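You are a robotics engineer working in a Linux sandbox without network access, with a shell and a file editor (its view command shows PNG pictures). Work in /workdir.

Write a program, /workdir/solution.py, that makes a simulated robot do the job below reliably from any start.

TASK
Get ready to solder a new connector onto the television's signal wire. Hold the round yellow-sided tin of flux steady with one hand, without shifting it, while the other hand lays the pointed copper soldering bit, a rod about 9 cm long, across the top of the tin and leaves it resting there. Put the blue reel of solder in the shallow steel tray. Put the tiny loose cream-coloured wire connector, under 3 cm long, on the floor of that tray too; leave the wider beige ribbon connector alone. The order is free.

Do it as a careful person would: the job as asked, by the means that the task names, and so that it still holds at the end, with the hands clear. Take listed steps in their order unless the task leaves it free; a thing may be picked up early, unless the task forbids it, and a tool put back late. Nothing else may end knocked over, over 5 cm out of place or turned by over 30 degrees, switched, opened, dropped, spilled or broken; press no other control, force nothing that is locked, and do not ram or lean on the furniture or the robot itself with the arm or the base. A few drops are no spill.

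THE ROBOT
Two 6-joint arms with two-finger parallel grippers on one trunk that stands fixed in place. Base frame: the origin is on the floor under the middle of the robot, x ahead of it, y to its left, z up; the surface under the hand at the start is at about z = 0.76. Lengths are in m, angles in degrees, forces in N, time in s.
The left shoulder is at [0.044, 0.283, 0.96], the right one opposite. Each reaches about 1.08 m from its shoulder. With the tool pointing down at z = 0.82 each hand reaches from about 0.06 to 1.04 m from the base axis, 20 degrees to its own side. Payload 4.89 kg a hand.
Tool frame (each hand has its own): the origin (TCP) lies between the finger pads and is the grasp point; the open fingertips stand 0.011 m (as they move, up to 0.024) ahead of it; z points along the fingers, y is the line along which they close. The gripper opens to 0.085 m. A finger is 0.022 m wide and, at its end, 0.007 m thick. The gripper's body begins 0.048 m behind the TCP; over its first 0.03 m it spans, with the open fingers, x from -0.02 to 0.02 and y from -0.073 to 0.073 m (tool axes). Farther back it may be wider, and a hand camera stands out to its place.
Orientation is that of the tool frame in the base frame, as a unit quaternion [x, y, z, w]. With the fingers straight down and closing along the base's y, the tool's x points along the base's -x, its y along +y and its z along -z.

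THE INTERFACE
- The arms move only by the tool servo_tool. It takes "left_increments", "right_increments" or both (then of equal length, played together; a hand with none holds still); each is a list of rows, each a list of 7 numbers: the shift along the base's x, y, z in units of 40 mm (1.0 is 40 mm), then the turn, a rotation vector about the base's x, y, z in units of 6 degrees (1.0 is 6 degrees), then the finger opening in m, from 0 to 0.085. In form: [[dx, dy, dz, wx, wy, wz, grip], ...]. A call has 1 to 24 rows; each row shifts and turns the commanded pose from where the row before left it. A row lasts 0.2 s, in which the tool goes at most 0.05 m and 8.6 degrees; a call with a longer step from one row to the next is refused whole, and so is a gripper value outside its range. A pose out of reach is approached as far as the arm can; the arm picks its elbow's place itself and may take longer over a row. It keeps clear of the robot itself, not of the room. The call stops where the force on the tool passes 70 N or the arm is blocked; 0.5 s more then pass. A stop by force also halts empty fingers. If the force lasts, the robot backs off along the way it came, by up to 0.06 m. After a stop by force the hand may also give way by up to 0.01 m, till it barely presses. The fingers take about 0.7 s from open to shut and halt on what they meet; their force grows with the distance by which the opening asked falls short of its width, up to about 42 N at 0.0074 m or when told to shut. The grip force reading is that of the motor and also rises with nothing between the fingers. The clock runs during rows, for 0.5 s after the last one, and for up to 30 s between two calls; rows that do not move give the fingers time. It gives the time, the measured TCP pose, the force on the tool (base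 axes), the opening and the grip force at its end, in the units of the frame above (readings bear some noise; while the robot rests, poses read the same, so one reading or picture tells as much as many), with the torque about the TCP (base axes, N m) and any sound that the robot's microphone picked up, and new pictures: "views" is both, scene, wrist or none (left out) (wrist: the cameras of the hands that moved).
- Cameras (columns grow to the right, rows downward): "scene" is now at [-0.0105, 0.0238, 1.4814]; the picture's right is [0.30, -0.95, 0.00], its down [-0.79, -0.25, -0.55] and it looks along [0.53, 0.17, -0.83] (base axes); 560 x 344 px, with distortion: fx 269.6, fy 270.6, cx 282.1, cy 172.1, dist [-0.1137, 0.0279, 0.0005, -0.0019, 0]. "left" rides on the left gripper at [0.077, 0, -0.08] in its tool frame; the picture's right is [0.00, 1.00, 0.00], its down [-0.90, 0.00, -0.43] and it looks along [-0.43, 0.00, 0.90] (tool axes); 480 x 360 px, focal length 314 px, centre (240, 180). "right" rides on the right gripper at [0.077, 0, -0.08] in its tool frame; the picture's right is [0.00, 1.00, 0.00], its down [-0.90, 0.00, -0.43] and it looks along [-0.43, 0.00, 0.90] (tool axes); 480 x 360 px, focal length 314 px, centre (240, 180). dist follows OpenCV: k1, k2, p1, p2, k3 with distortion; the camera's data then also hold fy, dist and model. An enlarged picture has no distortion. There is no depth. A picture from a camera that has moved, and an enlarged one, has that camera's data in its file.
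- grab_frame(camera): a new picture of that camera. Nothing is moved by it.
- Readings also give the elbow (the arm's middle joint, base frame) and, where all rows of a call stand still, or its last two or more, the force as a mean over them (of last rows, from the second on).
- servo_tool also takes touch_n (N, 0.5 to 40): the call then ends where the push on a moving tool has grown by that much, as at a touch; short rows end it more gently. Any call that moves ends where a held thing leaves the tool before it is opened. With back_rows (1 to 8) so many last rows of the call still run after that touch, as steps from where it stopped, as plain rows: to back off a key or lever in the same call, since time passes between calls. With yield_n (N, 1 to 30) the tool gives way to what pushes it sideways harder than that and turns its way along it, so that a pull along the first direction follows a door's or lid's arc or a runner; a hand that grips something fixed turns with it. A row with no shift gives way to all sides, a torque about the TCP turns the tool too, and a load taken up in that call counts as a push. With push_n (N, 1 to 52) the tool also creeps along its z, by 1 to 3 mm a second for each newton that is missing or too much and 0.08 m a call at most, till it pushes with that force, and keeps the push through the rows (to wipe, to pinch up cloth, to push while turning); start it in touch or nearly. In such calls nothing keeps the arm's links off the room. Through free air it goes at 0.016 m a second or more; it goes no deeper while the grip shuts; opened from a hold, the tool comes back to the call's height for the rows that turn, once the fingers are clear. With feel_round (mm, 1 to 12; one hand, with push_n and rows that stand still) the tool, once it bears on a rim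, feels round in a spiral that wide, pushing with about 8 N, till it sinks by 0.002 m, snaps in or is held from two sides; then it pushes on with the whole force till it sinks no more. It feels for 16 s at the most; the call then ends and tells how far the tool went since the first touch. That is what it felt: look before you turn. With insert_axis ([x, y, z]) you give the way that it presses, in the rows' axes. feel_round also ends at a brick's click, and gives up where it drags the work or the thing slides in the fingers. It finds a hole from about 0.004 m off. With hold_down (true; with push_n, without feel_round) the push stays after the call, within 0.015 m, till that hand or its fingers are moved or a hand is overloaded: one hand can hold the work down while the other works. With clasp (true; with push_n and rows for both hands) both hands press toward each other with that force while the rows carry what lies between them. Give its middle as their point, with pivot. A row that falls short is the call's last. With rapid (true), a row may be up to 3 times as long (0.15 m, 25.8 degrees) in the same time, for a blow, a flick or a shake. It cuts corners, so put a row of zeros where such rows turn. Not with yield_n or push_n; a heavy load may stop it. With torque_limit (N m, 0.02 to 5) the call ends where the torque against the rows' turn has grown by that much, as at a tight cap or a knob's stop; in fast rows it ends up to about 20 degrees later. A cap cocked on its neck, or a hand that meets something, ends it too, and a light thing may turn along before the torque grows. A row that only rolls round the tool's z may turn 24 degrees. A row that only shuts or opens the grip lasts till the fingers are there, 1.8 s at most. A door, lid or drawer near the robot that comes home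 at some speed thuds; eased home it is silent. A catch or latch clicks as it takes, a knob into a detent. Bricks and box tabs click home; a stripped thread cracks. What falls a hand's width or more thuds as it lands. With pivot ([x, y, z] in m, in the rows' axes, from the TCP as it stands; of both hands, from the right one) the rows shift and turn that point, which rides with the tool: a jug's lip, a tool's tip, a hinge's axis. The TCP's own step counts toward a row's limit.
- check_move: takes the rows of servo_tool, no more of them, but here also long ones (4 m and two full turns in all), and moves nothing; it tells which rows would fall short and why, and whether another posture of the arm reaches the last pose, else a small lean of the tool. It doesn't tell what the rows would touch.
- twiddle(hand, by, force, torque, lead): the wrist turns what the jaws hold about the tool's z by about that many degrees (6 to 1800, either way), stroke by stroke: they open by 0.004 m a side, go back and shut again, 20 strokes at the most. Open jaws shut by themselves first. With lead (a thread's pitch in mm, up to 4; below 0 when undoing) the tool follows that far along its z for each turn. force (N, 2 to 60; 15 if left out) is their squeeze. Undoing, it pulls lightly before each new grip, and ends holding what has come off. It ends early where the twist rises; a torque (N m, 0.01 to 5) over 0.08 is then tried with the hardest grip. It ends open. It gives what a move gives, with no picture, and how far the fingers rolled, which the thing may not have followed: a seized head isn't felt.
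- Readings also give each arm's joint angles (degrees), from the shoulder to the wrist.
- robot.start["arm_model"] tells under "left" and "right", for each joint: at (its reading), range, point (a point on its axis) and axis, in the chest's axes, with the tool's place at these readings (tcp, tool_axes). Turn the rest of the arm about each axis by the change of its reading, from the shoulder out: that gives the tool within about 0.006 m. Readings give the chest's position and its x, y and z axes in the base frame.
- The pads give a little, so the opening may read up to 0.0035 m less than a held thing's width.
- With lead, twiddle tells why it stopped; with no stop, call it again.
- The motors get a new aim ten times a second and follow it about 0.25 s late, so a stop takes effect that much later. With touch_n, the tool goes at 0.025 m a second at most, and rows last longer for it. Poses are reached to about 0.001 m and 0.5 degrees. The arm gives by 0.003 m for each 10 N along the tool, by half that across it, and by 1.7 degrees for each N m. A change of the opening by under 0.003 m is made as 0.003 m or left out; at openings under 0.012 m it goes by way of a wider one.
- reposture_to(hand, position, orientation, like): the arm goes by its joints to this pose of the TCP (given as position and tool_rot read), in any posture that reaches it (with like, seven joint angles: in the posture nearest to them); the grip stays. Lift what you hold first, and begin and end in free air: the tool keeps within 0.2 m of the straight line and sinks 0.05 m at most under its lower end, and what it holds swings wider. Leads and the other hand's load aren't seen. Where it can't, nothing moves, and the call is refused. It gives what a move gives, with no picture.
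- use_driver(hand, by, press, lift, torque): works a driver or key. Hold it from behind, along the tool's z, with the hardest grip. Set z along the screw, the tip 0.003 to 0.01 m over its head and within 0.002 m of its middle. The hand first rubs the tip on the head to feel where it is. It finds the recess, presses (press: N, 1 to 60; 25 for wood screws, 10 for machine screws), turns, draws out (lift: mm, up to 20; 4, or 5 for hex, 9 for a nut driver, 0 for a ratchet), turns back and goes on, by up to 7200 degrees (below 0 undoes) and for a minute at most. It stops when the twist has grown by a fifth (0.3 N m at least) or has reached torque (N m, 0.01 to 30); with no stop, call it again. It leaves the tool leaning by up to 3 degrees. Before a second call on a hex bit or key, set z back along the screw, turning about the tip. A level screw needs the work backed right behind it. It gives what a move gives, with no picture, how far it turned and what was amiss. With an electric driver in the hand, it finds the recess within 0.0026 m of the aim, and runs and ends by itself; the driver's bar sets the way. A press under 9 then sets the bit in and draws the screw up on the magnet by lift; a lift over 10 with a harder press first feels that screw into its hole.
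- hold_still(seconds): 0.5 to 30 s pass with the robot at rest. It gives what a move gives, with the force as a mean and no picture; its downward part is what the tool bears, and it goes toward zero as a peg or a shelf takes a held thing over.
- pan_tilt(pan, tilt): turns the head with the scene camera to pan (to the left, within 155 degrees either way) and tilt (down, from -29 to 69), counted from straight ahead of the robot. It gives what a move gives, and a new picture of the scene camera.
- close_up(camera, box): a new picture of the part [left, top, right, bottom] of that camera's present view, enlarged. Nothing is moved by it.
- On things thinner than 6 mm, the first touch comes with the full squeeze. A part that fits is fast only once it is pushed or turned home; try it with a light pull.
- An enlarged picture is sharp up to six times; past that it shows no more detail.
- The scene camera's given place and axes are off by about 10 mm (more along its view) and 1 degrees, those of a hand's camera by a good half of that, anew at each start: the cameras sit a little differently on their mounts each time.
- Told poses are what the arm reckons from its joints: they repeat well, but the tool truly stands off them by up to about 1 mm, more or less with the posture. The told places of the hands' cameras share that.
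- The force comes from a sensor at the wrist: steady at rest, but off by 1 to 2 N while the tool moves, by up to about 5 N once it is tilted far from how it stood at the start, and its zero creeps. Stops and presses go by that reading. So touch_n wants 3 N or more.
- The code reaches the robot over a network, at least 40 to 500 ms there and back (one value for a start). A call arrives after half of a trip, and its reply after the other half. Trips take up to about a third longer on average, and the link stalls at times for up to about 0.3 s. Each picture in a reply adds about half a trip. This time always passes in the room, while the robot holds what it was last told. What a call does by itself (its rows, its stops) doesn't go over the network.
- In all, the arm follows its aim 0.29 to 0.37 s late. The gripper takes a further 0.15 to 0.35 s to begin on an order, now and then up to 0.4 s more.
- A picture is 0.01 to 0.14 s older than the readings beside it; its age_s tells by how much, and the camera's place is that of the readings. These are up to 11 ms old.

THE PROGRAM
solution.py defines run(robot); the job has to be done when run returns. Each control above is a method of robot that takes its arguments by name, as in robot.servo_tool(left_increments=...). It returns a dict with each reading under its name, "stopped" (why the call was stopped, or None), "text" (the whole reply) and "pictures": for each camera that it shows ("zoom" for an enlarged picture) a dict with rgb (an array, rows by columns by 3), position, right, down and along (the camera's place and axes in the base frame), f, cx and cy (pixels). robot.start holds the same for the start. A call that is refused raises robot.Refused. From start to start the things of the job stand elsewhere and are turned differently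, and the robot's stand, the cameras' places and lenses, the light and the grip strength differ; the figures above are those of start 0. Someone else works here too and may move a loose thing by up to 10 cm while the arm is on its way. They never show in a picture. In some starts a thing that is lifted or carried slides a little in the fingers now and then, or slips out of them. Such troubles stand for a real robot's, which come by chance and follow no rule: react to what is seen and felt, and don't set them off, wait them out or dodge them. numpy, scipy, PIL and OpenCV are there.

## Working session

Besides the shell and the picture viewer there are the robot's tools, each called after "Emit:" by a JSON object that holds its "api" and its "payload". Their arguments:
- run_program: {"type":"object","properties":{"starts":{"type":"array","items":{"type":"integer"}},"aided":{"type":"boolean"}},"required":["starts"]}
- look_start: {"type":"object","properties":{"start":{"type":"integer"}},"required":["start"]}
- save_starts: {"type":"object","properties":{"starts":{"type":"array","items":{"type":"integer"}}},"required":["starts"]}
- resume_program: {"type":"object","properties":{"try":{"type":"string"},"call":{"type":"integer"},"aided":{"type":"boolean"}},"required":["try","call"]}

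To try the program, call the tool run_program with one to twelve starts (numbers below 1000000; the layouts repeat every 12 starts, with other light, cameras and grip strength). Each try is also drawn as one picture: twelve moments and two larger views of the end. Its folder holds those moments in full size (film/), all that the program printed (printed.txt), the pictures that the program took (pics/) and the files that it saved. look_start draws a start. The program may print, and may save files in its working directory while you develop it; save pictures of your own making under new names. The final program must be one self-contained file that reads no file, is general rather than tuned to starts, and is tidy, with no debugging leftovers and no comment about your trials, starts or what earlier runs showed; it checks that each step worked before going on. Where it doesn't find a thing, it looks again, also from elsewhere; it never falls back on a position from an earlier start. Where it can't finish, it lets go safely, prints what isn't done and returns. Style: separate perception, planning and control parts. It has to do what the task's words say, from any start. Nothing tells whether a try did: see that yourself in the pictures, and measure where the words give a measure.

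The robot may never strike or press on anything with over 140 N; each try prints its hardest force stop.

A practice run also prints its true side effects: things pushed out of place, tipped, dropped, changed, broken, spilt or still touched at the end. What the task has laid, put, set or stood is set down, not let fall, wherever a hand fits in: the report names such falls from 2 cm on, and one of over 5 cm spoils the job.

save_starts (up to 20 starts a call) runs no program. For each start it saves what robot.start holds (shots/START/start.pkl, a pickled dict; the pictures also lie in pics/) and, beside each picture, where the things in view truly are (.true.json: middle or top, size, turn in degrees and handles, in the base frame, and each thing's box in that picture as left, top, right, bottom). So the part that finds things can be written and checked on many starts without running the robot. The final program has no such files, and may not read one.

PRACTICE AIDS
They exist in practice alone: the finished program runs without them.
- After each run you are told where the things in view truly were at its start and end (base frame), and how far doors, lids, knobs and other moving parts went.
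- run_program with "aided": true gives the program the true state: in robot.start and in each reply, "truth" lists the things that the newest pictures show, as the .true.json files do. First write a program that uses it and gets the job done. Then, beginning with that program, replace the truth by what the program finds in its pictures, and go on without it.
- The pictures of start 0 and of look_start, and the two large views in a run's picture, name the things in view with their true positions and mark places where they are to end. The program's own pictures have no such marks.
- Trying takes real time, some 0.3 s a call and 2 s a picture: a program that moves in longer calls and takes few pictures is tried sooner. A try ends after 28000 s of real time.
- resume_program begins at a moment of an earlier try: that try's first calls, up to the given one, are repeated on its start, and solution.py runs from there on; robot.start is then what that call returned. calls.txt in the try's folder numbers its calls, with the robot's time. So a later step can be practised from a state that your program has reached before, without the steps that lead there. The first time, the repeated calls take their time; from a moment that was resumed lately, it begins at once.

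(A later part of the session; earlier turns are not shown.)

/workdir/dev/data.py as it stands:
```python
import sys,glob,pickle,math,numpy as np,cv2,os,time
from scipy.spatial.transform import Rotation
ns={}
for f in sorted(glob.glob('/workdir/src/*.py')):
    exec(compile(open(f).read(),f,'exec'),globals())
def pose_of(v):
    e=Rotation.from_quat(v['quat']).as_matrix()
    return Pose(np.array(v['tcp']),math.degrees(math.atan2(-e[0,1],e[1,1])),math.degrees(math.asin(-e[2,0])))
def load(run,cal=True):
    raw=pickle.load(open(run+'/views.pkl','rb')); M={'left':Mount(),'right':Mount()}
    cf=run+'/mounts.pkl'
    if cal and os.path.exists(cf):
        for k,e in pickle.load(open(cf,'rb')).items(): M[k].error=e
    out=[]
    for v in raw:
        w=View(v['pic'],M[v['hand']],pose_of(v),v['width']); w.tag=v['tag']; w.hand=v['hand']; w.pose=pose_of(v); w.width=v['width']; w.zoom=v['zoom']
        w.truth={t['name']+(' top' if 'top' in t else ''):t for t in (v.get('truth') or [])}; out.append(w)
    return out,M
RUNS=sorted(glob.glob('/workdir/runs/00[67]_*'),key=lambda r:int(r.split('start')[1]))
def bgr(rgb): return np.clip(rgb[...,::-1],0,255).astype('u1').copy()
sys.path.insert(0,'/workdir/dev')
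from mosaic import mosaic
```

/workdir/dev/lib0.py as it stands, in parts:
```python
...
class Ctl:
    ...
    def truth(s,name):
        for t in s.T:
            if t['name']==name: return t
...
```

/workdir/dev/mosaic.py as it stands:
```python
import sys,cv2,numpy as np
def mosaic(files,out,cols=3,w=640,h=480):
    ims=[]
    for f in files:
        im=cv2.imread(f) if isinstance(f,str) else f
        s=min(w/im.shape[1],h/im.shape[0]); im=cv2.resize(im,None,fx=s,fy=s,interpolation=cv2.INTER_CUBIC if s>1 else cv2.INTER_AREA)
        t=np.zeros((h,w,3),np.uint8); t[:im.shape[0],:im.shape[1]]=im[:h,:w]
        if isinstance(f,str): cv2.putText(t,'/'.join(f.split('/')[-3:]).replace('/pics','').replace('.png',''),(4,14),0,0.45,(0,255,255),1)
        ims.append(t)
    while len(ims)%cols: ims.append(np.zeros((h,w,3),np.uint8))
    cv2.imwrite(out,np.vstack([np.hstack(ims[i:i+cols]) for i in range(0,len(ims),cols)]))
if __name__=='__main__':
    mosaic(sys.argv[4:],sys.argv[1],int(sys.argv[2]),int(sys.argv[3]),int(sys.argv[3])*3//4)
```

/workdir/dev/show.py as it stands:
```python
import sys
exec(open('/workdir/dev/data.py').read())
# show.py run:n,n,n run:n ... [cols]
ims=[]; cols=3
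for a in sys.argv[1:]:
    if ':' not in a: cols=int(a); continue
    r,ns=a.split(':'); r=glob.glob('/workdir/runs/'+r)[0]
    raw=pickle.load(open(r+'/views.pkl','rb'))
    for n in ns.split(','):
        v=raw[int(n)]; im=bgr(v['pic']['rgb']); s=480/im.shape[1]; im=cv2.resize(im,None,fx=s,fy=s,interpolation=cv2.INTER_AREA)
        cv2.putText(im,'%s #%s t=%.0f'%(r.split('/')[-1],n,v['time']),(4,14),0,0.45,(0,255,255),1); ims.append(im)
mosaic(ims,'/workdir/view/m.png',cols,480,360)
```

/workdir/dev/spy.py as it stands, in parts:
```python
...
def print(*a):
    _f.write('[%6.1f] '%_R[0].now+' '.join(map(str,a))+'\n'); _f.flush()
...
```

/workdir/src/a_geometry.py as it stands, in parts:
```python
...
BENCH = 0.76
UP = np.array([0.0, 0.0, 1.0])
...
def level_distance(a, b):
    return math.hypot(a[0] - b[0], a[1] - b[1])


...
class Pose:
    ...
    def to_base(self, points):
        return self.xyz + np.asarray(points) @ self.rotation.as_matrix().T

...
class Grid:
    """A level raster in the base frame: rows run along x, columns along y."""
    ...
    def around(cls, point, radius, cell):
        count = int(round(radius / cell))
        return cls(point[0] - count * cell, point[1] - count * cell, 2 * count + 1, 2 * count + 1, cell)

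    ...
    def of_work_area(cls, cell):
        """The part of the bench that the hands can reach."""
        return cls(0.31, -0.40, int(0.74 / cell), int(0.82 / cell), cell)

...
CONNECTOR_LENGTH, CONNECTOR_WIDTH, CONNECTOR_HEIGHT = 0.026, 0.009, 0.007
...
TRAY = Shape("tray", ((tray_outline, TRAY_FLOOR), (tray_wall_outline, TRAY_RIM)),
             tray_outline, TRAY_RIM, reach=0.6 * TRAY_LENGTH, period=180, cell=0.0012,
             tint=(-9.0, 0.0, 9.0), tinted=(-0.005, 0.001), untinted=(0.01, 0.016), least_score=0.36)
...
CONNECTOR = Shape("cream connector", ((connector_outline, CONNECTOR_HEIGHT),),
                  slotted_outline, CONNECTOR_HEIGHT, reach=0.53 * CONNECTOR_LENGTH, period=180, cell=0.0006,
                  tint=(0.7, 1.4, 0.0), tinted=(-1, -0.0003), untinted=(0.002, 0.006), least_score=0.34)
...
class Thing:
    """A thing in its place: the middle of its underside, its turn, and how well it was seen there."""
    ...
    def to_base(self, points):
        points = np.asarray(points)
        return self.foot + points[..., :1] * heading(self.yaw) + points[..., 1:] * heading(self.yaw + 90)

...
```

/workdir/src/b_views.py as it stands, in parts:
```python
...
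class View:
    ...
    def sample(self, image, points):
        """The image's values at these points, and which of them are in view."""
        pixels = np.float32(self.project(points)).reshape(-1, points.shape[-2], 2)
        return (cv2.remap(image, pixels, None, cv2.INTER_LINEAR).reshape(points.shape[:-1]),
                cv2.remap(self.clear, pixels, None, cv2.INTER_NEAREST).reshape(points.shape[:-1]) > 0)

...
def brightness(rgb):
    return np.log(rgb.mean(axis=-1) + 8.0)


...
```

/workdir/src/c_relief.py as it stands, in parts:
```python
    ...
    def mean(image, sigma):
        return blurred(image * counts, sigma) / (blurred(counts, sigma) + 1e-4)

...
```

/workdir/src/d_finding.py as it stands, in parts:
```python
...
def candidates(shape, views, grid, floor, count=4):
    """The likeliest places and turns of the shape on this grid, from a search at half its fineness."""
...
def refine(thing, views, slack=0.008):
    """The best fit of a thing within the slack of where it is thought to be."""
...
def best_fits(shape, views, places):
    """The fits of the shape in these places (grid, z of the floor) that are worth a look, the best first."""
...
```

```bash
cd /workdir; for s in 12 15; do echo == $s; cat runs/014_start$s/log.txt | cut -c1-150; done; for s in 13 14 16 17; do echo == $s; grep -v -e suspect -e carry -e tail -e 'recheck' runs/014_start$s/log.txt | cut -c1-150; tail -4 runs/014_start$s/log.txt | head -2; done
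```

```text
== 12
[  31.6]   suspect tray [ 0.8583 -0.1713  0.76  ] 85 0.64 12
[  31.6]   suspect tin of flux [0.4831 0.0607 0.76  ] 0 0.53 12
[  31.6]   suspect reel of solder [0.7042 0.0334 0.76  ] 0 0.7 12
[  31.6]   tail 172.0 2.86 0.63
[  31.6]   suspect cream connector [0.5021 0.1196 0.76  ] 0 0.45 12
[  31.6]   suspect copper bit [0.4602 0.1686 0.76  ] -90 0.68 12
[  31.6]   plan cost 0.79 pick 0.12 spot 0.30 yaw 60 -> -27 lean 0 opening 0.054 at [ 0.857 -0.183  0.763] 85
[  31.6]   carry z 0.801 length 0.31
[  65.3]   recheck reel of solder 12 [-0.5 -0.   0. ] 0.0 0.72
[  66.8]   recheck reel of solder 13 [-0.4  0.3  0. ] 0.0 0.74
[  73.0]   grip reel of solder short 0.0009 0.0368 29.2
[  78.6]   recheck tray 14 [ 1.6 -0.3  0. ] 0.0 0.53
[  81.9]   set down, above plan 0.0019 0.0368
[  87.5]   recheck reel of solder 15 [ 1.2 -0.8  0. ] 0.0 0.73
[  87.5]   recheck tray 16 [1.2 0.1 0. ] 0.7 0.65
[  87.5]   plan cost 1.92 pick 0.41 spot 0.04 yaw 0 -> 70 lean 0 opening 0.022 at [ 0.873 -0.143  0.763] 430
[  87.5]   carry z 0.801 length 0.48
[  94.5]   recheck cream connector 17 [-0.2 -0.3  0. ] 0.0 0.56
[  96.0]   recheck cream connector 18 [-0.4 -0.   0. ] 0.0 0.57
[ 102.5]   grip cream connector short 0.0006 0.0093 21.8
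[ 110.7]   recheck tray 19 [2.4 0.4 0. ] 0.7 0.69
[ 114.1]   set down, above plan 0.0011 0.0087
[ 120.3]   recheck cream connector 20 [1.6 4.7 0. ] 0.0 0.38
[ 120.3]   recheck tray 21 [ 2.  -0.6  0. ] 0.7 0.72
[ 120.3]   lay costs [0.05, 0.65, 9.14, 9.74] 0.09 yaws -90 -90 90
[ 126.7]   recheck copper bit 22 [0.8 0.8 0. ] 0.0 0.73
[ 128.2]   recheck copper bit 23 [0.6 1.5 0. ] 0.0 0.7
[ 134.0]   grip copper bit short 0.0007 0.0099 30.0
[ 139.2]   recheck tin of flux 24 [-0.9 -0.2  0. ] 0.0 0.64
[ 140.6]   recheck tin of flux 25 [-1.  -0.5  0. ] 0.0 0.61
[ 146.2]   grip tin of flux short 0.0006 0.0551 13.3
[ 152.4]   set down, above plan 0.0011 0.0099
[ 167.2]   recheck copper bit 26 [-1.   0.2  0. ] -0.9 0.6
[ 167.2]   recheck tin of flux 27 [-2.2 -1.2  0. ] 0.0 0.48
[ 167.2] Done.
[ 167.2] END real 247 s, calls 88, pictures 28
== 15
[  30.7]   suspect tray [ 0.8569 -0.1718  0.76  ] 85 0.61 12
[  30.7]   suspect tin of flux [0.4826 0.0607 0.76  ] 0 0.56 12
[  30.7]   suspect reel of solder [0.703  0.0145 0.76  ] 0 0.67 12
[  30.7]   tail 91.0 4.22 0.36
[  30.7]   suspect cream connector [0.4127 0.0936 0.76  ] 64 0.44 12
[  30.7]   suspect copper bit [0.4599 0.1685 0.76  ] -90 0.68 12
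[  30.7]   plan cost 0.62 pick 0.16 spot 0.30 yaw -22 -> -28 lean 0 opening 0.054 at [ 0.856 -0.184  0.763] 85
[  30.7]   carry z 0.801 length 0.26
[  62.6]   recheck reel of solder 12 [ 0.2 -0.5  0. ] 0.0 0.69
[  63.9]   recheck reel of solder 13 [ 0.2 -0.6  0. ] 0.0 0.72
[  70.1]   grip reel of solder short 0.0007 0.0364 35.7
[  74.8]   recheck tray 14 [-1.8 10.8  0. ] 2.7 0.07
[  74.8] Setback: the tray is not where it should be.
[ 118.1]   suspect tray [ 0.8974 -0.1958  0.76  ] 84 0.6 12
[ 118.1]   suspect tin of flux [0.4826 0.0609 0.76  ] 0 0.57 12
[ 118.1]   suspect reel of solder [0.7035 0.014  0.76  ] 0 0.69 12
[ 118.1]   tail 91.0 3.97 0.52
[ 118.1]   suspect cream connector [0.4128 0.0939 0.76  ] 64 0.4 12
[ 118.1]   suspect copper bit [0.4601 0.1687 0.76  ] -90 0.67 12
[ 118.1]   plan cost 0.63 pick 0.16 spot 0.30 yaw -22 -> -30 lean 0 opening 0.054 at [ 0.896 -0.208  0.763] 84
[ 118.1]   carry z 0.801 length 0.31
[ 150.1]   recheck reel of solder 27 [ 0.1 -0.3  0. ] 0.0 0.7
[ 151.5]   recheck reel of solder 28 [-0.  -0.5  0. ] 0.0 0.72
[ 157.7]   grip reel of solder short 0.0006 0.0364 35.8
[ 159.3] STOP call 77 stopped in row 6 (right hand): the held thing left the tool; the commanded pose is now the measured one
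[ 159.3] Setback: the held thing slipped out of the fingers.
[ 196.0]   suspect tray [ 0.8973 -0.1956  0.76  ] 85 0.57 12
[ 196.0]   suspect tin of flux [0.4825 0.0605 0.76  ] 0 0.55 12
[ 196.0]   suspect reel of solder [0.7208 0.0044 0.76  ] 0 0.69 12
[ 196.0]   tail 95.0 4.74 0.43
[ 196.0]   suspect cream connector [0.4126 0.0936 0.76  ] 62 0.37 12
[ 196.0]   suspect copper bit [0.4597 0.1682 0.76  ] -90 0.68 12
[ 196.0]   plan cost 0.61 pick 0.14 spot 0.30 yaw -15 -> -25 lean 0 opening 0.054 at [ 0.896 -0.208  0.763] 85
[ 196.0]   carry z 0.805 length 0.30
[ 227.4]   recheck reel of solder 41 [0.9 0.2 0. ] 0.0 0.71
[ 228.7]   recheck reel of solder 42 [ 0.1 -0.1  0. ] 0.0 0.73
[ 234.8]   grip reel of solder short 0.0005 0.0374 36.3
[ 236.4] STOP call 116 stopped in row 6 (right hand): the held thing left the tool; the commanded pose is now the measured one
[ 236.4] Setback: the held thing slipped out of the fingers.
[ 273.8]   suspect tray [ 0.8974 -0.1955  0.76  ] 85 0.62 12
[ 273.8]   suspect tin of flux [0.4826 0.061  0.76  ] 0 0.57 12
[ 273.8]   suspect reel of solder [0.7168 0.0046 0.76  ] 0 0.67 12
[ 273.8]   tail 97.0 4.44 0.6
[ 273.8]   suspect cream connector [0.4126 0.0938 0.76  ] 64 0.39 12
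[ 273.8]   suspect copper bit [0.4598 0.1686 0.76  ] -90 0.66 12
[ 273.8]   plan cost 0.66 pick 0.17 spot 0.30 yaw -15 -> -27 lean 0 opening 0.054 at [ 0.896 -0.207  0.763] 85
[ 273.8]   carry z 0.801 length 0.29
[ 305.9]   recheck reel of solder 55 [ 0.1 -0.3  0. ] 0.0 0.71
[ 307.2]   recheck reel of solder 56 [ 0.1 -0.2  0. ] 0.0 0.73
[ 313.2]   grip reel of solder short 0.0006 0.0367 35.4
[ 318.3]   recheck tray 57 [ 2.7 -0.5  0. ] 0.0 0.55
[ 321.6]   set down, above plan 0.0018 0.0364
[ 327.2]   recheck reel of solder 58 [ 0.4 -0.6  0. ] 0.0 0.71
[ 327.2]   recheck tray 59 [1.2 0.2 0. ] 0.0 0.6
[ 327.2]   plan cost 1.35 pick 0.21 spot 0.04 yaw 64 -> 70 lean 12 opening 0.022 at [ 0.912 -0.167  0.763] 430
[ 327.2]   carry z 0.799 length 0.63
[ 333.8]   recheck cream connector 60 [ 0.1 -0.4  0. ] 0.0 0.58
[ 335.1]   recheck cream connector 61 [ 0.4 -0.3  0. ] -1.9 0.5
[ 341.0]   grip cream connector short 0.0008 0.0088 16.2
[ 350.6]   recheck tray 62 [ 3.6 -0.7  0. ] 0.0 0.73
[ 353.7]   set down, above plan 0.0009 0.0088
[ 359.7]   recheck cream connector 63 [1.3 1.4 0. ] 0.0 0.38
[ 359.7]   recheck tray 64 [ 3.6 -0.7  0. ] 0.0 0.74
[ 359.7]   lay costs [0.05, 0.65, 9.14, 9.74] 0.24 yaws -90 -70 110
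[ 365.8]   recheck copper bit 65 [ 0.1 -0.4  0. ] 0.0 0.73
[ 367.3]   recheck copper bit 66 [0.1 0.9 0. ] 0.0 0.71
[ 373.1]   grip copper bit short 0.0007 0.0101 36.1
[ 378.7]   recheck tin of flux 67 [-0.2 -1.   0. ] 0.0 0.62
[ 380.1]   recheck tin of flux 68 [ 0.2 -1.5  0. ] 0.0 0.6
[ 385.4]   grip tin of flux short 0.0007 0.0553 13.7
[ 391.8]   set down, above plan 0.0014 0.0101
[ 405.8]   recheck copper bit 69 [-1.3  1.7  0. ] -1.8 0.61
[ 405.8]   recheck tin of flux 70 [-1.6 -1.4  0. ] 0.0 0.47
[ 405.8] Done.
[ 405.8] END real 465 s, calls 208, pictures 71
== 13
[  37.5]   plan cost 0.61 pick 0.15 spot 0.30 yaw -30 -> -24 lean 0 opening 0.054 at [ 0.861 -0.11   0.763] 265
[  72.0] Setback: the reel of solder is not where it should be.
[ 115.9]   plan cost 2.75 pick 2.31 spot 0.30 yaw -8 -> -4 lean 12 opening 0.054 at [ 0.861 -0.11   0.763] 265
[ 158.1]   grip reel of solder short 0.0004 0.0396 39.5
[ 166.1]   set down, above plan 0.0015 0.0396
[ 172.3]   plan cost 1.22 pick 0.00 spot 0.04 yaw 45 -> 55 lean 0 opening 0.022 at [ 0.846 -0.151  0.763] 415
[ 187.6]   grip cream connector short 0.0005 0.0092 19.0
[ 201.6]   set down, above plan 0.0008 0.0088
[ 207.8]   lay costs [0.05, 0.65, 9.14, 9.74] 0.09 yaws -90 -90 90
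[ 223.2]   grip copper bit short 0.0008 0.01 39.8
[ 236.9]   grip tin of flux short 0.0010 0.0552 17.3
[ 243.7]   set down, above plan 0.0008 0.01
[ 260.1] Done.
[ 260.1] END real 351 s, calls 122, pictures 42
[ 260.1]   recheck copper bit 40 [2.4 1.2 0. ] -1.8 0.58
[ 260.1]   recheck tin of flux 41 [ 1.  -1.2  0. ] 0.0 0.49
== 14
[  29.4]   plan cost 2.58 pick 2.12 spot 0.30 yaw 22 -> 2 lean 22 opening 0.054 at [ 0.857 -0.231  0.763] 85
[  68.7]   grip reel of solder short 0.0011 0.0392 21.3
[  77.0]   set down, above plan 0.0005 0.0392
[  82.2]   plan cost 1.43 pick 0.05 spot 0.04 yaw 90 -> 70 lean 0 opening 0.022 at [ 0.873 -0.191  0.763] 430
[  95.3]   grip cream connector short 0.0007 0.0087 14.4
[ 104.8]   set down, above plan 0.0007 0.0087
[ 110.6]   lay costs [0.05, 0.65, 9.14, 9.74] 0.09 yaws -90 -90 90
[ 123.5]   grip copper bit short 0.0011 0.0104 20.9
[ 124.8] STOP call 69 stopped in row 4 (left hand): the held thing left the tool; the commanded pose is now the measured one
[ 124.8] Setback: the held thing slipped out of the fingers.
[ 231.2]   lay costs [0.04, 0.64, 8.97, 9.57] 0.09 yaws -88 -90 90
[ 256.9]   grip copper bit short 0.0012 0.0101 21.2
[ 268.9]   grip tin of flux short 0.0009 0.0549 12.0
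[ 274.9]   set down, above plan 0.0003 0.0101
[ 288.7] Done.
[ 288.7] END real 368 s, calls 173, pictures 65
[ 288.7]   recheck copper bit 63 [0.5 3.3 0. ] -0.9 0.58
[ 288.7]   recheck tin of flux 64 [0.3 0.2 0. ] 0.0 0.48
== 16
[  33.0]   plan cost 0.93 pick 0.15 spot 0.30 yaw 90 -> -31 lean 0 opening 0.054 at [ 0.908 -0.183  0.763] 85
[  75.8]   grip reel of solder short 0.0009 0.0364 37.6
[  84.7]   set down, above plan 0.0014 0.0364
[  90.4]   plan cost 1.42 pick 0.22 spot 0.04 yaw 69 -> 40 lean 12 opening 0.022 at [ 0.923 -0.142  0.763] 400
[ 105.3]   grip cream connector short 0.0008 0.0086 26.9
[ 116.2]   set down, above plan 0.0001 0.0086
[ 122.6]   lay costs [0.05, 0.65, 9.14, 9.74] 0.09 yaws -90 -90 90
[ 136.8]   grip copper bit short 0.0006 0.0101 37.3
[ 149.1]   grip tin of flux short 0.0008 0.0544 21.3
[ 155.4]   set down, above plan 0.0004 0.0101
[ 170.8] Done.
[ 170.8] END real 241 s, calls 88, pictures 28
[ 170.8]   recheck copper bit 26 [-0.3  1.5  0. ] 1.8 0.51
[ 170.8]   recheck tin of flux 27 [-0.1 -1.5  0. ] 0.0 0.49
== 17
[  29.4]   plan cost 0.79 pick 0.10 spot 0.30 yaw 60 -> -31 lean 0 opening 0.054 at [ 0.906 -0.184  0.763] 85
[  70.3]   grip reel of solder short 0.0003 0.0373 41.1
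[  78.6]   set down, above plan 0.0014 0.0373
[  83.8]   plan cost 1.64 pick 0.26 spot 0.04 yaw -38 -> 70 lean 12 opening 0.022 at [ 0.922 -0.143  0.763] 250
[  97.1]   grip cream connector short 0.0005 0.0092 19.3
[ 105.6]   set down, above plan 0.0014 0.0087
[ 111.2]   lay costs [0.05, 0.65, 9.14, 9.74] 0.09 yaws -90 -90 90
[ 124.2]   grip copper bit short 0.0004 0.0103 41.8
[ 135.7]   grip tin of flux short 0.0011 0.0541 12.1
[ 141.7]   set down, above plan 0.0004 0.0099
[ 156.2] Done.
[ 156.2] END real 228 s, calls 87, pictures 28
[ 156.2]   recheck copper bit 26 [-0.1  1.5  0. ] 0.9 0.56
[ 156.2]   recheck tin of flux 27 [-1. -1.  0.] 0.0 0.49
```

View /workdir/runs/014_start15/film.png

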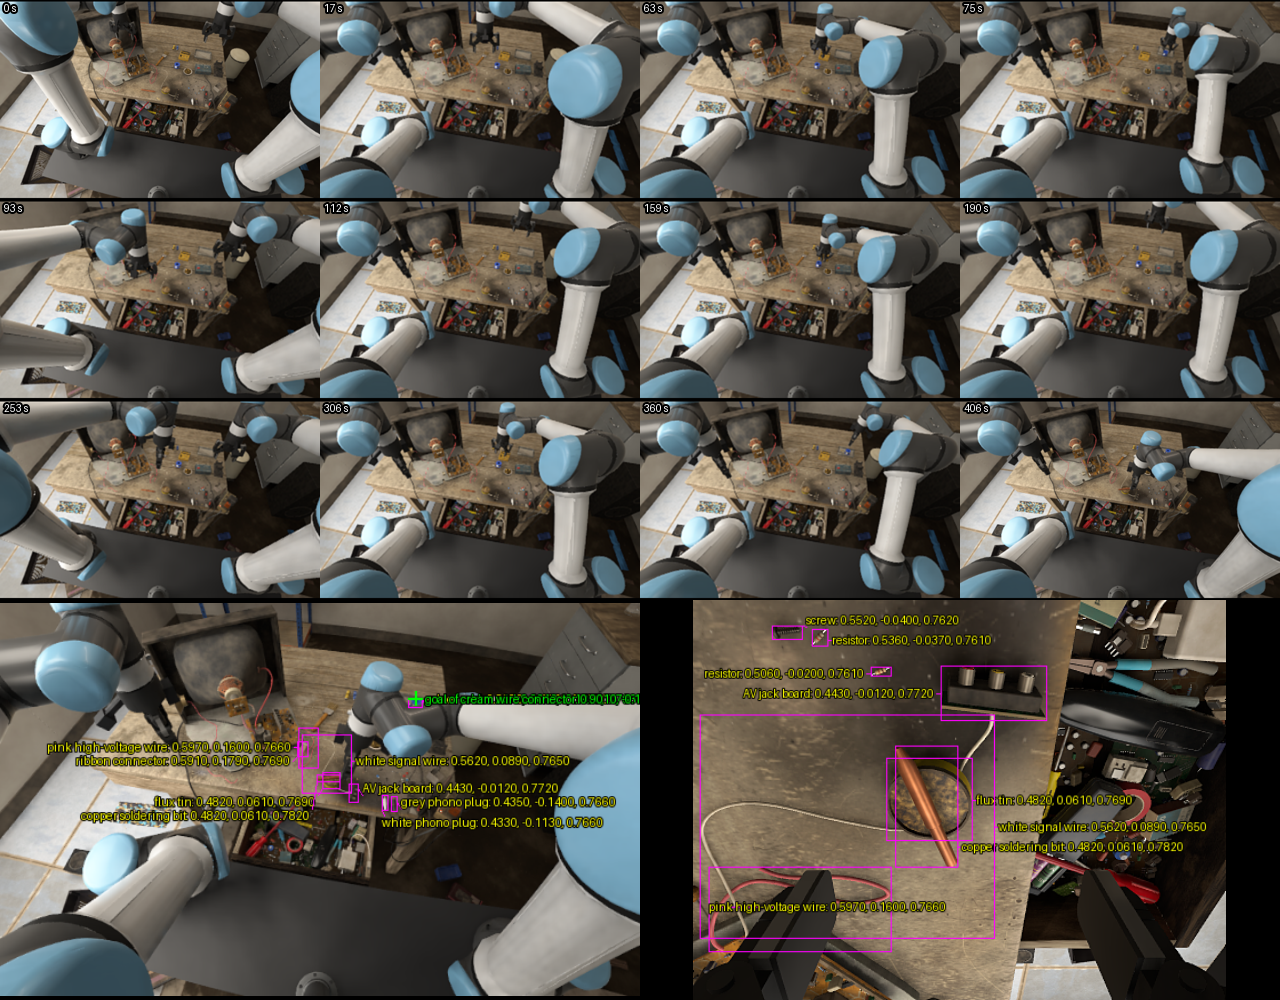

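```bash
cd /workdir && grep -n 'recheck cream\|recheck reel' runs/014_start1[3467]/log.txt | cut -c10-110; grep -A30 Setback runs/014_start14/log.txt | head -22 | cut -c1-110; python3 dev/show.py 014_start12:19,20,21 014_start15:63 014_start13:13,26,27 014_start14:13 4
```

```text
start13/log.txt:9:[  70.1]   recheck reel of solder 12 [-0.3  0.   0. ] 0.0 0.69
start13/log.txt:10:[  72.0]   recheck reel of solder 13 [0. 0. 0.] 0.0 0.0
start13/log.txt:20:[ 148.7]   recheck reel of solder 26 [-0.2  0.   0. ] 0.0 0.73
start13/log.txt:21:[ 150.9]   recheck reel of solder 27 [-0.6  0.4  0. ] 0.0 0.72
start13/log.txt:25:[ 172.3]   recheck reel of solder 29 [ 1.3 -0.6  0. ] 0.0 0.71
start13/log.txt:29:[ 179.2]   recheck cream connector 31 [ 0.1 -0.2  0. ] 0.0 0.59
start13/log.txt:30:[ 181.1]   recheck cream connector 32 [-0.  -0.4  0. ] 0.0 0.58
start13/log.txt:34:[ 207.8]   recheck cream connector 34 [1.4 1.  0. ] 0.0 0.59
start14/log.txt:9:[  62.4]   recheck reel of solder 12 [ 0.4 -0.1  0. ] 0.0 0.74
start14/log.txt:10:[  63.5]   recheck reel of solder 13 [ 0.1 -0.   0. ] 0.0 0.76
start14/log.txt:14:[  82.2]   recheck reel of solder 15 [0.8 0.8 0. ] 0.0 0.51
start14/log.txt:18:[  88.8]   recheck cream connector 17 [0.1 0.5 0. ] 0.0 0.61
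start14/log.txt:19:[  90.0]   recheck cream connector 18 [0.2 0.5 0. ] 0.0 0.6
start14/log.txt:23:[ 110.6]   recheck cream connector 20 [2.5 4.2 0. ] 0.0 0.44
start16/log.txt:9:[  67.8]   recheck reel of solder 12 [-0.1 -0.3  0. ] 0.0 0.74
start16/log.txt:10:[  69.3]   recheck reel of solder 13 [-0.1 -0.   0. ] 0.0 0.75
start16/log.txt:14:[  90.4]   recheck reel of solder 15 [-0.3  0.   0. ] 0.0 0.71
start16/log.txt:18:[  97.4]   recheck cream connector 17 [-0.3 -1.   0. ] 0.0 0.57
start16/log.txt:19:[  99.0]   recheck cream connector 18 [-0.6 -1.1  0. ] 0.0 0.59
start16/log.txt:23:[ 122.6]   recheck cream connector 20 [-1.8  0.1  0. ] 0.0 0.52
start17/log.txt:9:[  63.0]   recheck reel of solder 12 [-0.2  0.1  0. ] 0.0 0.73
start17/log.txt:10:[  64.2]   recheck reel of solder 13 [-0.5  0.2  0. ] 0.0 0.73
start17/log.txt:14:[  83.8]   recheck reel of solder 15 [ 0.5 -0.3  0. ] 0.0 0.71
start17/log.txt:18:[  90.5]   recheck cream connector 17 [-0.  -0.1  0. ] 0.0 0.57
start17/log.txt:19:[  91.8]   recheck cream connector 18 [-0.   0.1  0. ] 0.0 0.57
start17/log.txt:23:[ 111.2]   recheck cream connector 20 [0.5 3.6 0. ] 0.0 0.45
[ 124.8] Setback: the held thing slipped out of the fingers.
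[ 159.5]   suspect tray [ 0.8587 -0.2196  0.76  ] 85 0.69 12
[ 159.5]   suspect tin of flux [0.4817 0.0275 0.76  ] 0 0.58 12
[ 159.5]   suspect reel of solder [ 0.8581 -0.2314  0.763 ] 0 0.55 12
[ 159.5]   tail 85.0 0.63 0.3
[ 159.5]   suspect cream connector [ 0.436  -0.2674  0.76  ] 159 0.22 12
[ 177.5]   suspect cream connector [ 0.4363 -0.2685  0.76  ] 157 0.27 1
[ 177.5]   suspect cream connector [ 0.4202 -0.1626  0.76  ] 11 0.19 12
[ 182.3]   suspect cream connector [ 0.4208 -0.1639  0.76  ] 6 0.16 3
[ 182.3]   suspect cream connector [ 0.7013 -0.3842  0.76  ] -2 0.17 12
[ 184.5]   suspect cream connector [ 0.7013 -0.3841  0.76  ] 0 0.18 1
[ 184.5]   suspect cream connector [ 0.8744 -0.1917  0.763 ] 69 0.16 12
[ 190.2]   suspect cream connector [ 0.8748 -0.1915  0.763 ] 69 0.29 3
[ 190.2]   suspect cream connector [ 0.8736 -0.1916  0.764 ] 69 0.16 12
[ 202.1]   suspect cream connector [ 0.8738 -0.1915  0.764 ] 69 0.21 3
[ 202.1]   suspect cream connector [ 0.8176 -0.2581  0.772 ] 84 0.21 12
[ 213.4]   suspect cream connector [ 0.8181 -0.2596  0.772 ] 86 0.21 3
[ 213.4]   suspect cream connector [ 0.8761 -0.2755  0.76  ] 174 0.21 12
[ 219.2]   suspect cream connector [ 0.8726 -0.2747  0.76  ] 174 0.26 3
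[ 219.2]   suspect cream connector [ 0.8868 -0.2677  0.76  ] 82 0.2 12
[ 225.0]   suspect cream connector [ 0.8839 -0.2676  0.76  ] 86 0.31 3
[ 225.0]   suspect cream connector [ 0.8863 -0.1685  0.76  ] 174 0.19 12
```

View /workdir/view/m.png

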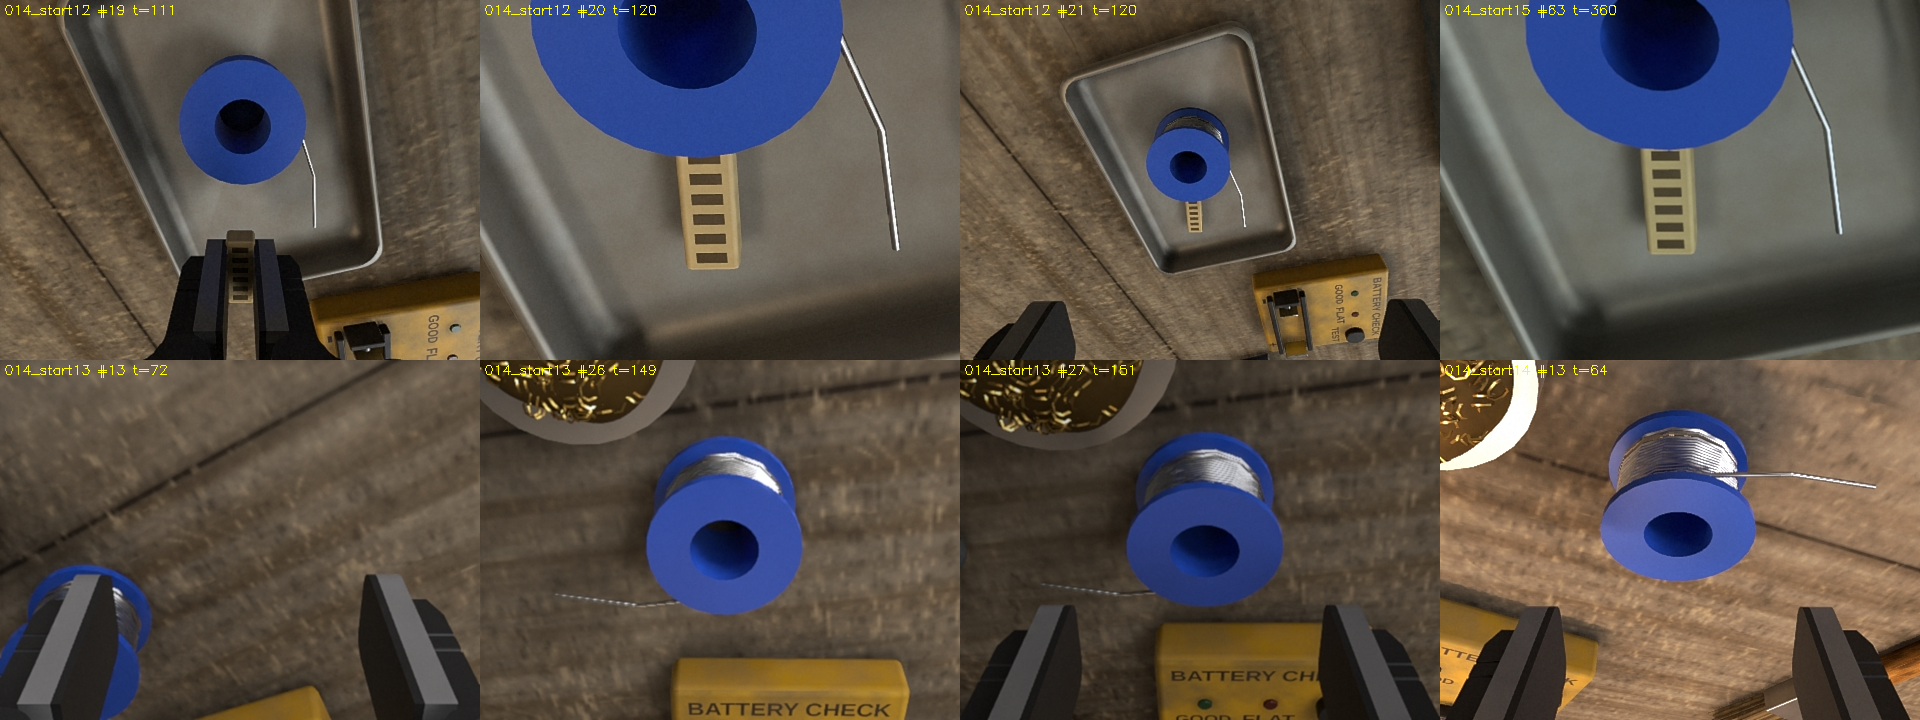

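```bash
cd /workdir && cat > /tmp/t.py <<'EOF'
exec(open('/workdir/dev/data.py').read())
def waves(c,views):
    along=np.linspace(-0.012,0.012,48,endpoint=False)
    P=c.to_base(np.stack(np.broadcast_arrays(along,np.linspace(-0.0015,0.0015,5)[:,None]),-1))+CONNECTOR_HEIGHT*UP
    out=[]
    for v in views:
        l,seen=v.sample(brightness(v.rgb),P)
        if not seen.all(): continue
        p=l.mean(0); p=p-p.mean(); a=abs(p@np.exp(2j*np.pi*along/0.004))*2/len(p)
        out.append((a,a/(1.414*p.std()+1e-6)))
    out.sort(key=lambda x:-x[0]*x[1]**2)
    return ' '.join('%.2f/%.2f'%o for o in out[:3])
for r,ks in (('013_start13',(0,24,41)),('013_start14',(0,41,58)),('014_start15',(0,29)),('014_start12',(0,)),('014_start16',(0,)),('014_start17',(0,))):
    V,M=load('/workdir/runs/'+r)
    for k in ks:
        S=V[k:k+12]; assert not any(v.zoom for v in S)
        tray=best_fits(TRAY,S,[(Grid.of_work_area(TRAY.cell),BENCH)])[0]
        pl=[(Grid.of_work_area(CONNECTOR.cell),BENCH),(Grid.around(tray.foot,0.09,CONNECTOR.cell),BENCH+.003)]
        fits=sorted([refine(x,S) for g,f in pl for x in candidates(CONNECTOR,S,g,f)],key=lambda t:-t.score)
        T=[v.truth['cream wire connector']['centre'] for v in S if 'cream wire connector' in v.truth]
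        for f in fits[:5]:
            print(r,k,'TRUE ' if T and level_distance(T[0],f.foot)<.006 else 'decoy',f.foot.round(3),'%.2f'%f.score,waves(f,S))
V,M=load('/workdir/runs/014_start14')
i=[k for k,v in enumerate(V) if 'inspect' in v.tag]; print(i)
for (x,y,z,yaw),n in zip([(.4363,-.2685,.76,157),(.4208,-.1639,.76,6),(.7013,-.3841,.76,0),(.8748,-.1915,.763,69),(.8738,-.1915,.764,69),(.8181,-.2596,.772,86),(.8726,-.2747,.76,174),(.8839,-.2676,.76,86)],(1,3,1,3,3,3,3,3)):
    print(x,y,waves(Thing(CONNECTOR,np.array([x,y,z]),yaw),[V[k] for k in i[:n]]),i[:n]); i=i[n:]
EOF
python3 /tmp/t.py
```

```text
013_start13 0 TRUE  [0.416 0.115 0.76 ] 0.47 0.38/0.98 0.31/0.99 0.32/0.98
013_start13 0 decoy [ 0.419 -0.064  0.76 ] 0.19 0.05/0.27 0.03/0.29 0.01/0.26
013_start13 0 decoy [ 0.435 -0.169  0.76 ] 0.17 0.03/0.33 0.03/0.31 0.03/0.18
013_start13 0 decoy [0.484 0.407 0.76 ] 0.17 0.02/0.23 0.01/0.18
013_start13 0 decoy [ 0.88  -0.071  0.763] 0.03 0.02/0.14 0.01/0.13 0.01/0.11
013_start13 24 TRUE  [ 0.846 -0.156  0.763] 0.30 0.19/0.98 0.18/0.97 0.10/0.93
013_start13 24 TRUE  [ 0.846 -0.156  0.763] 0.30 0.19/0.98 0.18/0.97 0.10/0.93
013_start13 24 decoy [ 0.42  -0.064  0.76 ] 0.18 0.04/0.32 0.03/0.27 0.02/0.31
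013_start13 24 decoy [0.315 0.324 0.76 ] 0.17 0.00/0.18
013_start13 24 decoy [ 0.435 -0.169  0.76 ] 0.17 0.04/0.27 0.04/0.24 0.03/0.26
013_start13 41 TRUE  [ 0.846 -0.156  0.763] 0.24 0.17/0.98 0.12/0.97 0.09/0.95
013_start13 41 decoy [ 0.42  -0.064  0.76 ] 0.20 0.03/0.27 0.03/0.27 0.03/0.27
013_start13 41 decoy [ 0.435 -0.169  0.76 ] 0.17 0.04/0.22 0.03/0.24 0.02/0.23
013_start13 41 decoy [0.485 0.407 0.76 ] 0.17 0.02/0.24 0.01/0.15
013_start13 41 decoy [0.353 0.409 0.76 ] 0.15 0.00/0.07
013_start14 0 TRUE  [ 0.596 -0.006  0.76 ] 0.45 0.35/1.00 0.33/0.99 0.31/0.97
013_start14 0 TRUE  [ 0.596 -0.006  0.76 ] 0.45 0.35/1.00 0.33/0.99 0.31/0.97
013_start14 0 TRUE  [ 0.596 -0.006  0.76 ] 0.45 0.35/1.00 0.33/0.99 0.31/0.97
013_start14 0 decoy [ 0.42  -0.162  0.76 ] 0.20 0.02/0.29 0.01/0.29 0.01/0.26
013_start14 0 decoy [ 0.882 -0.169  0.763] 0.05 0.03/0.17 0.02/0.18 0.02/0.17
013_start14 41 decoy [ 0.435 -0.267  0.76 ] 0.22 0.02/0.24
013_start14 41 decoy [ 0.419 -0.164  0.76 ] 0.17 0.08/0.32 0.07/0.28 0.02/0.27
013_start14 41 decoy [ 0.703 -0.383  0.76 ] 0.17 0.02/0.23
013_start14 41 decoy [0.788 0.061 0.76 ] 0.16 0.02/0.42 0.01/0.17 0.01/0.14
013_start14 41 TRUE  [ 0.873 -0.185  0.763] 0.16 0.31/0.99 0.23/0.97 0.19/0.98
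013_start14 58 decoy [ 0.435 -0.268  0.76 ] 0.19 0.02/0.18 0.01/0.20
013_start14 58 decoy [ 0.701 -0.385  0.76 ] 0.18 0.02/0.13
013_start14 58 decoy [ 0.701 -0.385  0.76 ] 0.18 0.02/0.12
013_start14 58 decoy [ 0.42  -0.163  0.76 ] 0.18 0.02/0.35 0.00/0.14 0.00/0.06
013_start14 58 TRUE  [ 0.875 -0.181  0.763] 0.17 0.25/0.92 0.22/0.89 0.18/0.87
014_start15 0 TRUE  [0.413 0.094 0.76 ] 0.44 0.26/0.99 0.23/0.98 0.21/0.98
014_start15 0 TRUE  [0.413 0.094 0.76 ] 0.44 0.26/0.99 0.23/0.98 0.21/0.98
014_start15 0 TRUE  [0.413 0.094 0.76 ] 0.44 0.26/0.99 0.23/0.98 0.21/0.98
014_start15 0 decoy [ 0.435 -0.219  0.76 ] 0.20 0.02/0.25
014_start15 0 decoy [ 0.89  -0.123  0.763] 0.03 0.02/0.16 0.02/0.12 0.01/0.11
014_start15 29 TRUE  [0.413 0.094 0.76 ] 0.37 0.22/0.98 0.20/0.99 0.17/0.98
014_start15 29 decoy [ 0.42  -0.114  0.76 ] 0.20 0.04/0.34 0.03/0.29 0.02/0.30
014_start15 29 decoy [0.359 0.41  0.76 ] 0.19 0.00/0.18
014_start15 29 decoy [ 0.435 -0.219  0.76 ] 0.17 0.04/0.21 0.01/0.12
014_start15 29 decoy [ 0.921 -0.145  0.763] 0.03 0.01/0.14 0.01/0.12 0.01/0.12
014_start12 0 TRUE  [0.502 0.119 0.76 ] 0.46 0.41/0.99 0.37/0.97 0.33/0.99
014_start12 0 TRUE  [0.502 0.119 0.76 ] 0.46 0.41/0.99 0.37/0.97 0.33/0.99
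014_start12 0 decoy [ 0.436 -0.219  0.76 ] 0.20 0.03/0.27
014_start12 0 decoy [0.486 0.357 0.76 ] 0.17 0.01/0.21 0.01/0.15
014_start12 0 decoy [ 0.882 -0.12   0.763] 0.04 0.02/0.15 0.02/0.14 0.01/0.11
014_start16 0 TRUE  [0.578 0.011 0.76 ] 0.42 0.34/0.98 0.33/0.99 0.31/0.98
014_start16 0 TRUE  [0.578 0.011 0.76 ] 0.42 0.34/0.98 0.33/0.99 0.31/0.98
014_start16 0 decoy [0.792 0.249 0.76 ] 0.20 0.01/0.17
014_start16 0 decoy [0.793 0.25  0.76 ] 0.20 0.01/0.11
014_start16 0 decoy [ 0.947 -0.131  0.763] 0.05 0.05/0.21 0.02/0.19 0.02/0.18
014_start17 0 TRUE  [0.648 0.018 0.76 ] 0.48 0.39/0.99 0.35/0.95 0.26/0.99
014_start17 0 TRUE  [0.648 0.018 0.76 ] 0.48 0.39/0.99 0.35/0.95 0.26/0.99
014_start17 0 decoy [0.414 0.413 0.76 ] 0.23 0.01/0.27
014_start17 0 decoy [ 0.485 -0.219  0.76 ] 0.18 0.05/0.27 0.03/0.27
014_start17 0 decoy [ 0.931 -0.12   0.763] 0.05 0.02/0.14 0.02/0.13 0.02/0.12
[36, 37, 38, 39, 40, 41, 42, 43, 44, 45, 46, 47, 48, 49, 50, 51, 52, 53, 54, 55, 56, 57, 58]
0.4363 -0.2685 0.02/0.22 [36]
0.4208 -0.1639 0.06/0.20 0.03/0.26 0.05/0.19 [37, 38, 39]
0.7013 -0.3841 0.02/0.12 [40]
0.8748 -0.1915 0.45/0.92 0.45/0.91 0.44/0.91 [41, 42, 43]
0.8738 -0.1915 0.43/0.97 0.41/0.98 0.44/0.92 [44, 45, 46]
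0.8181 -0.2596 0.04/0.09 0.02/0.14 0.01/0.11 [47, 48, 49]
0.8726 -0.2747 0.07/0.21 0.00/0.17 0.00/0.12 [50, 51, 52]
0.8839 -0.2676 0.02/0.24 0.02/0.12 0.01/0.14 [53, 54, 55]
```

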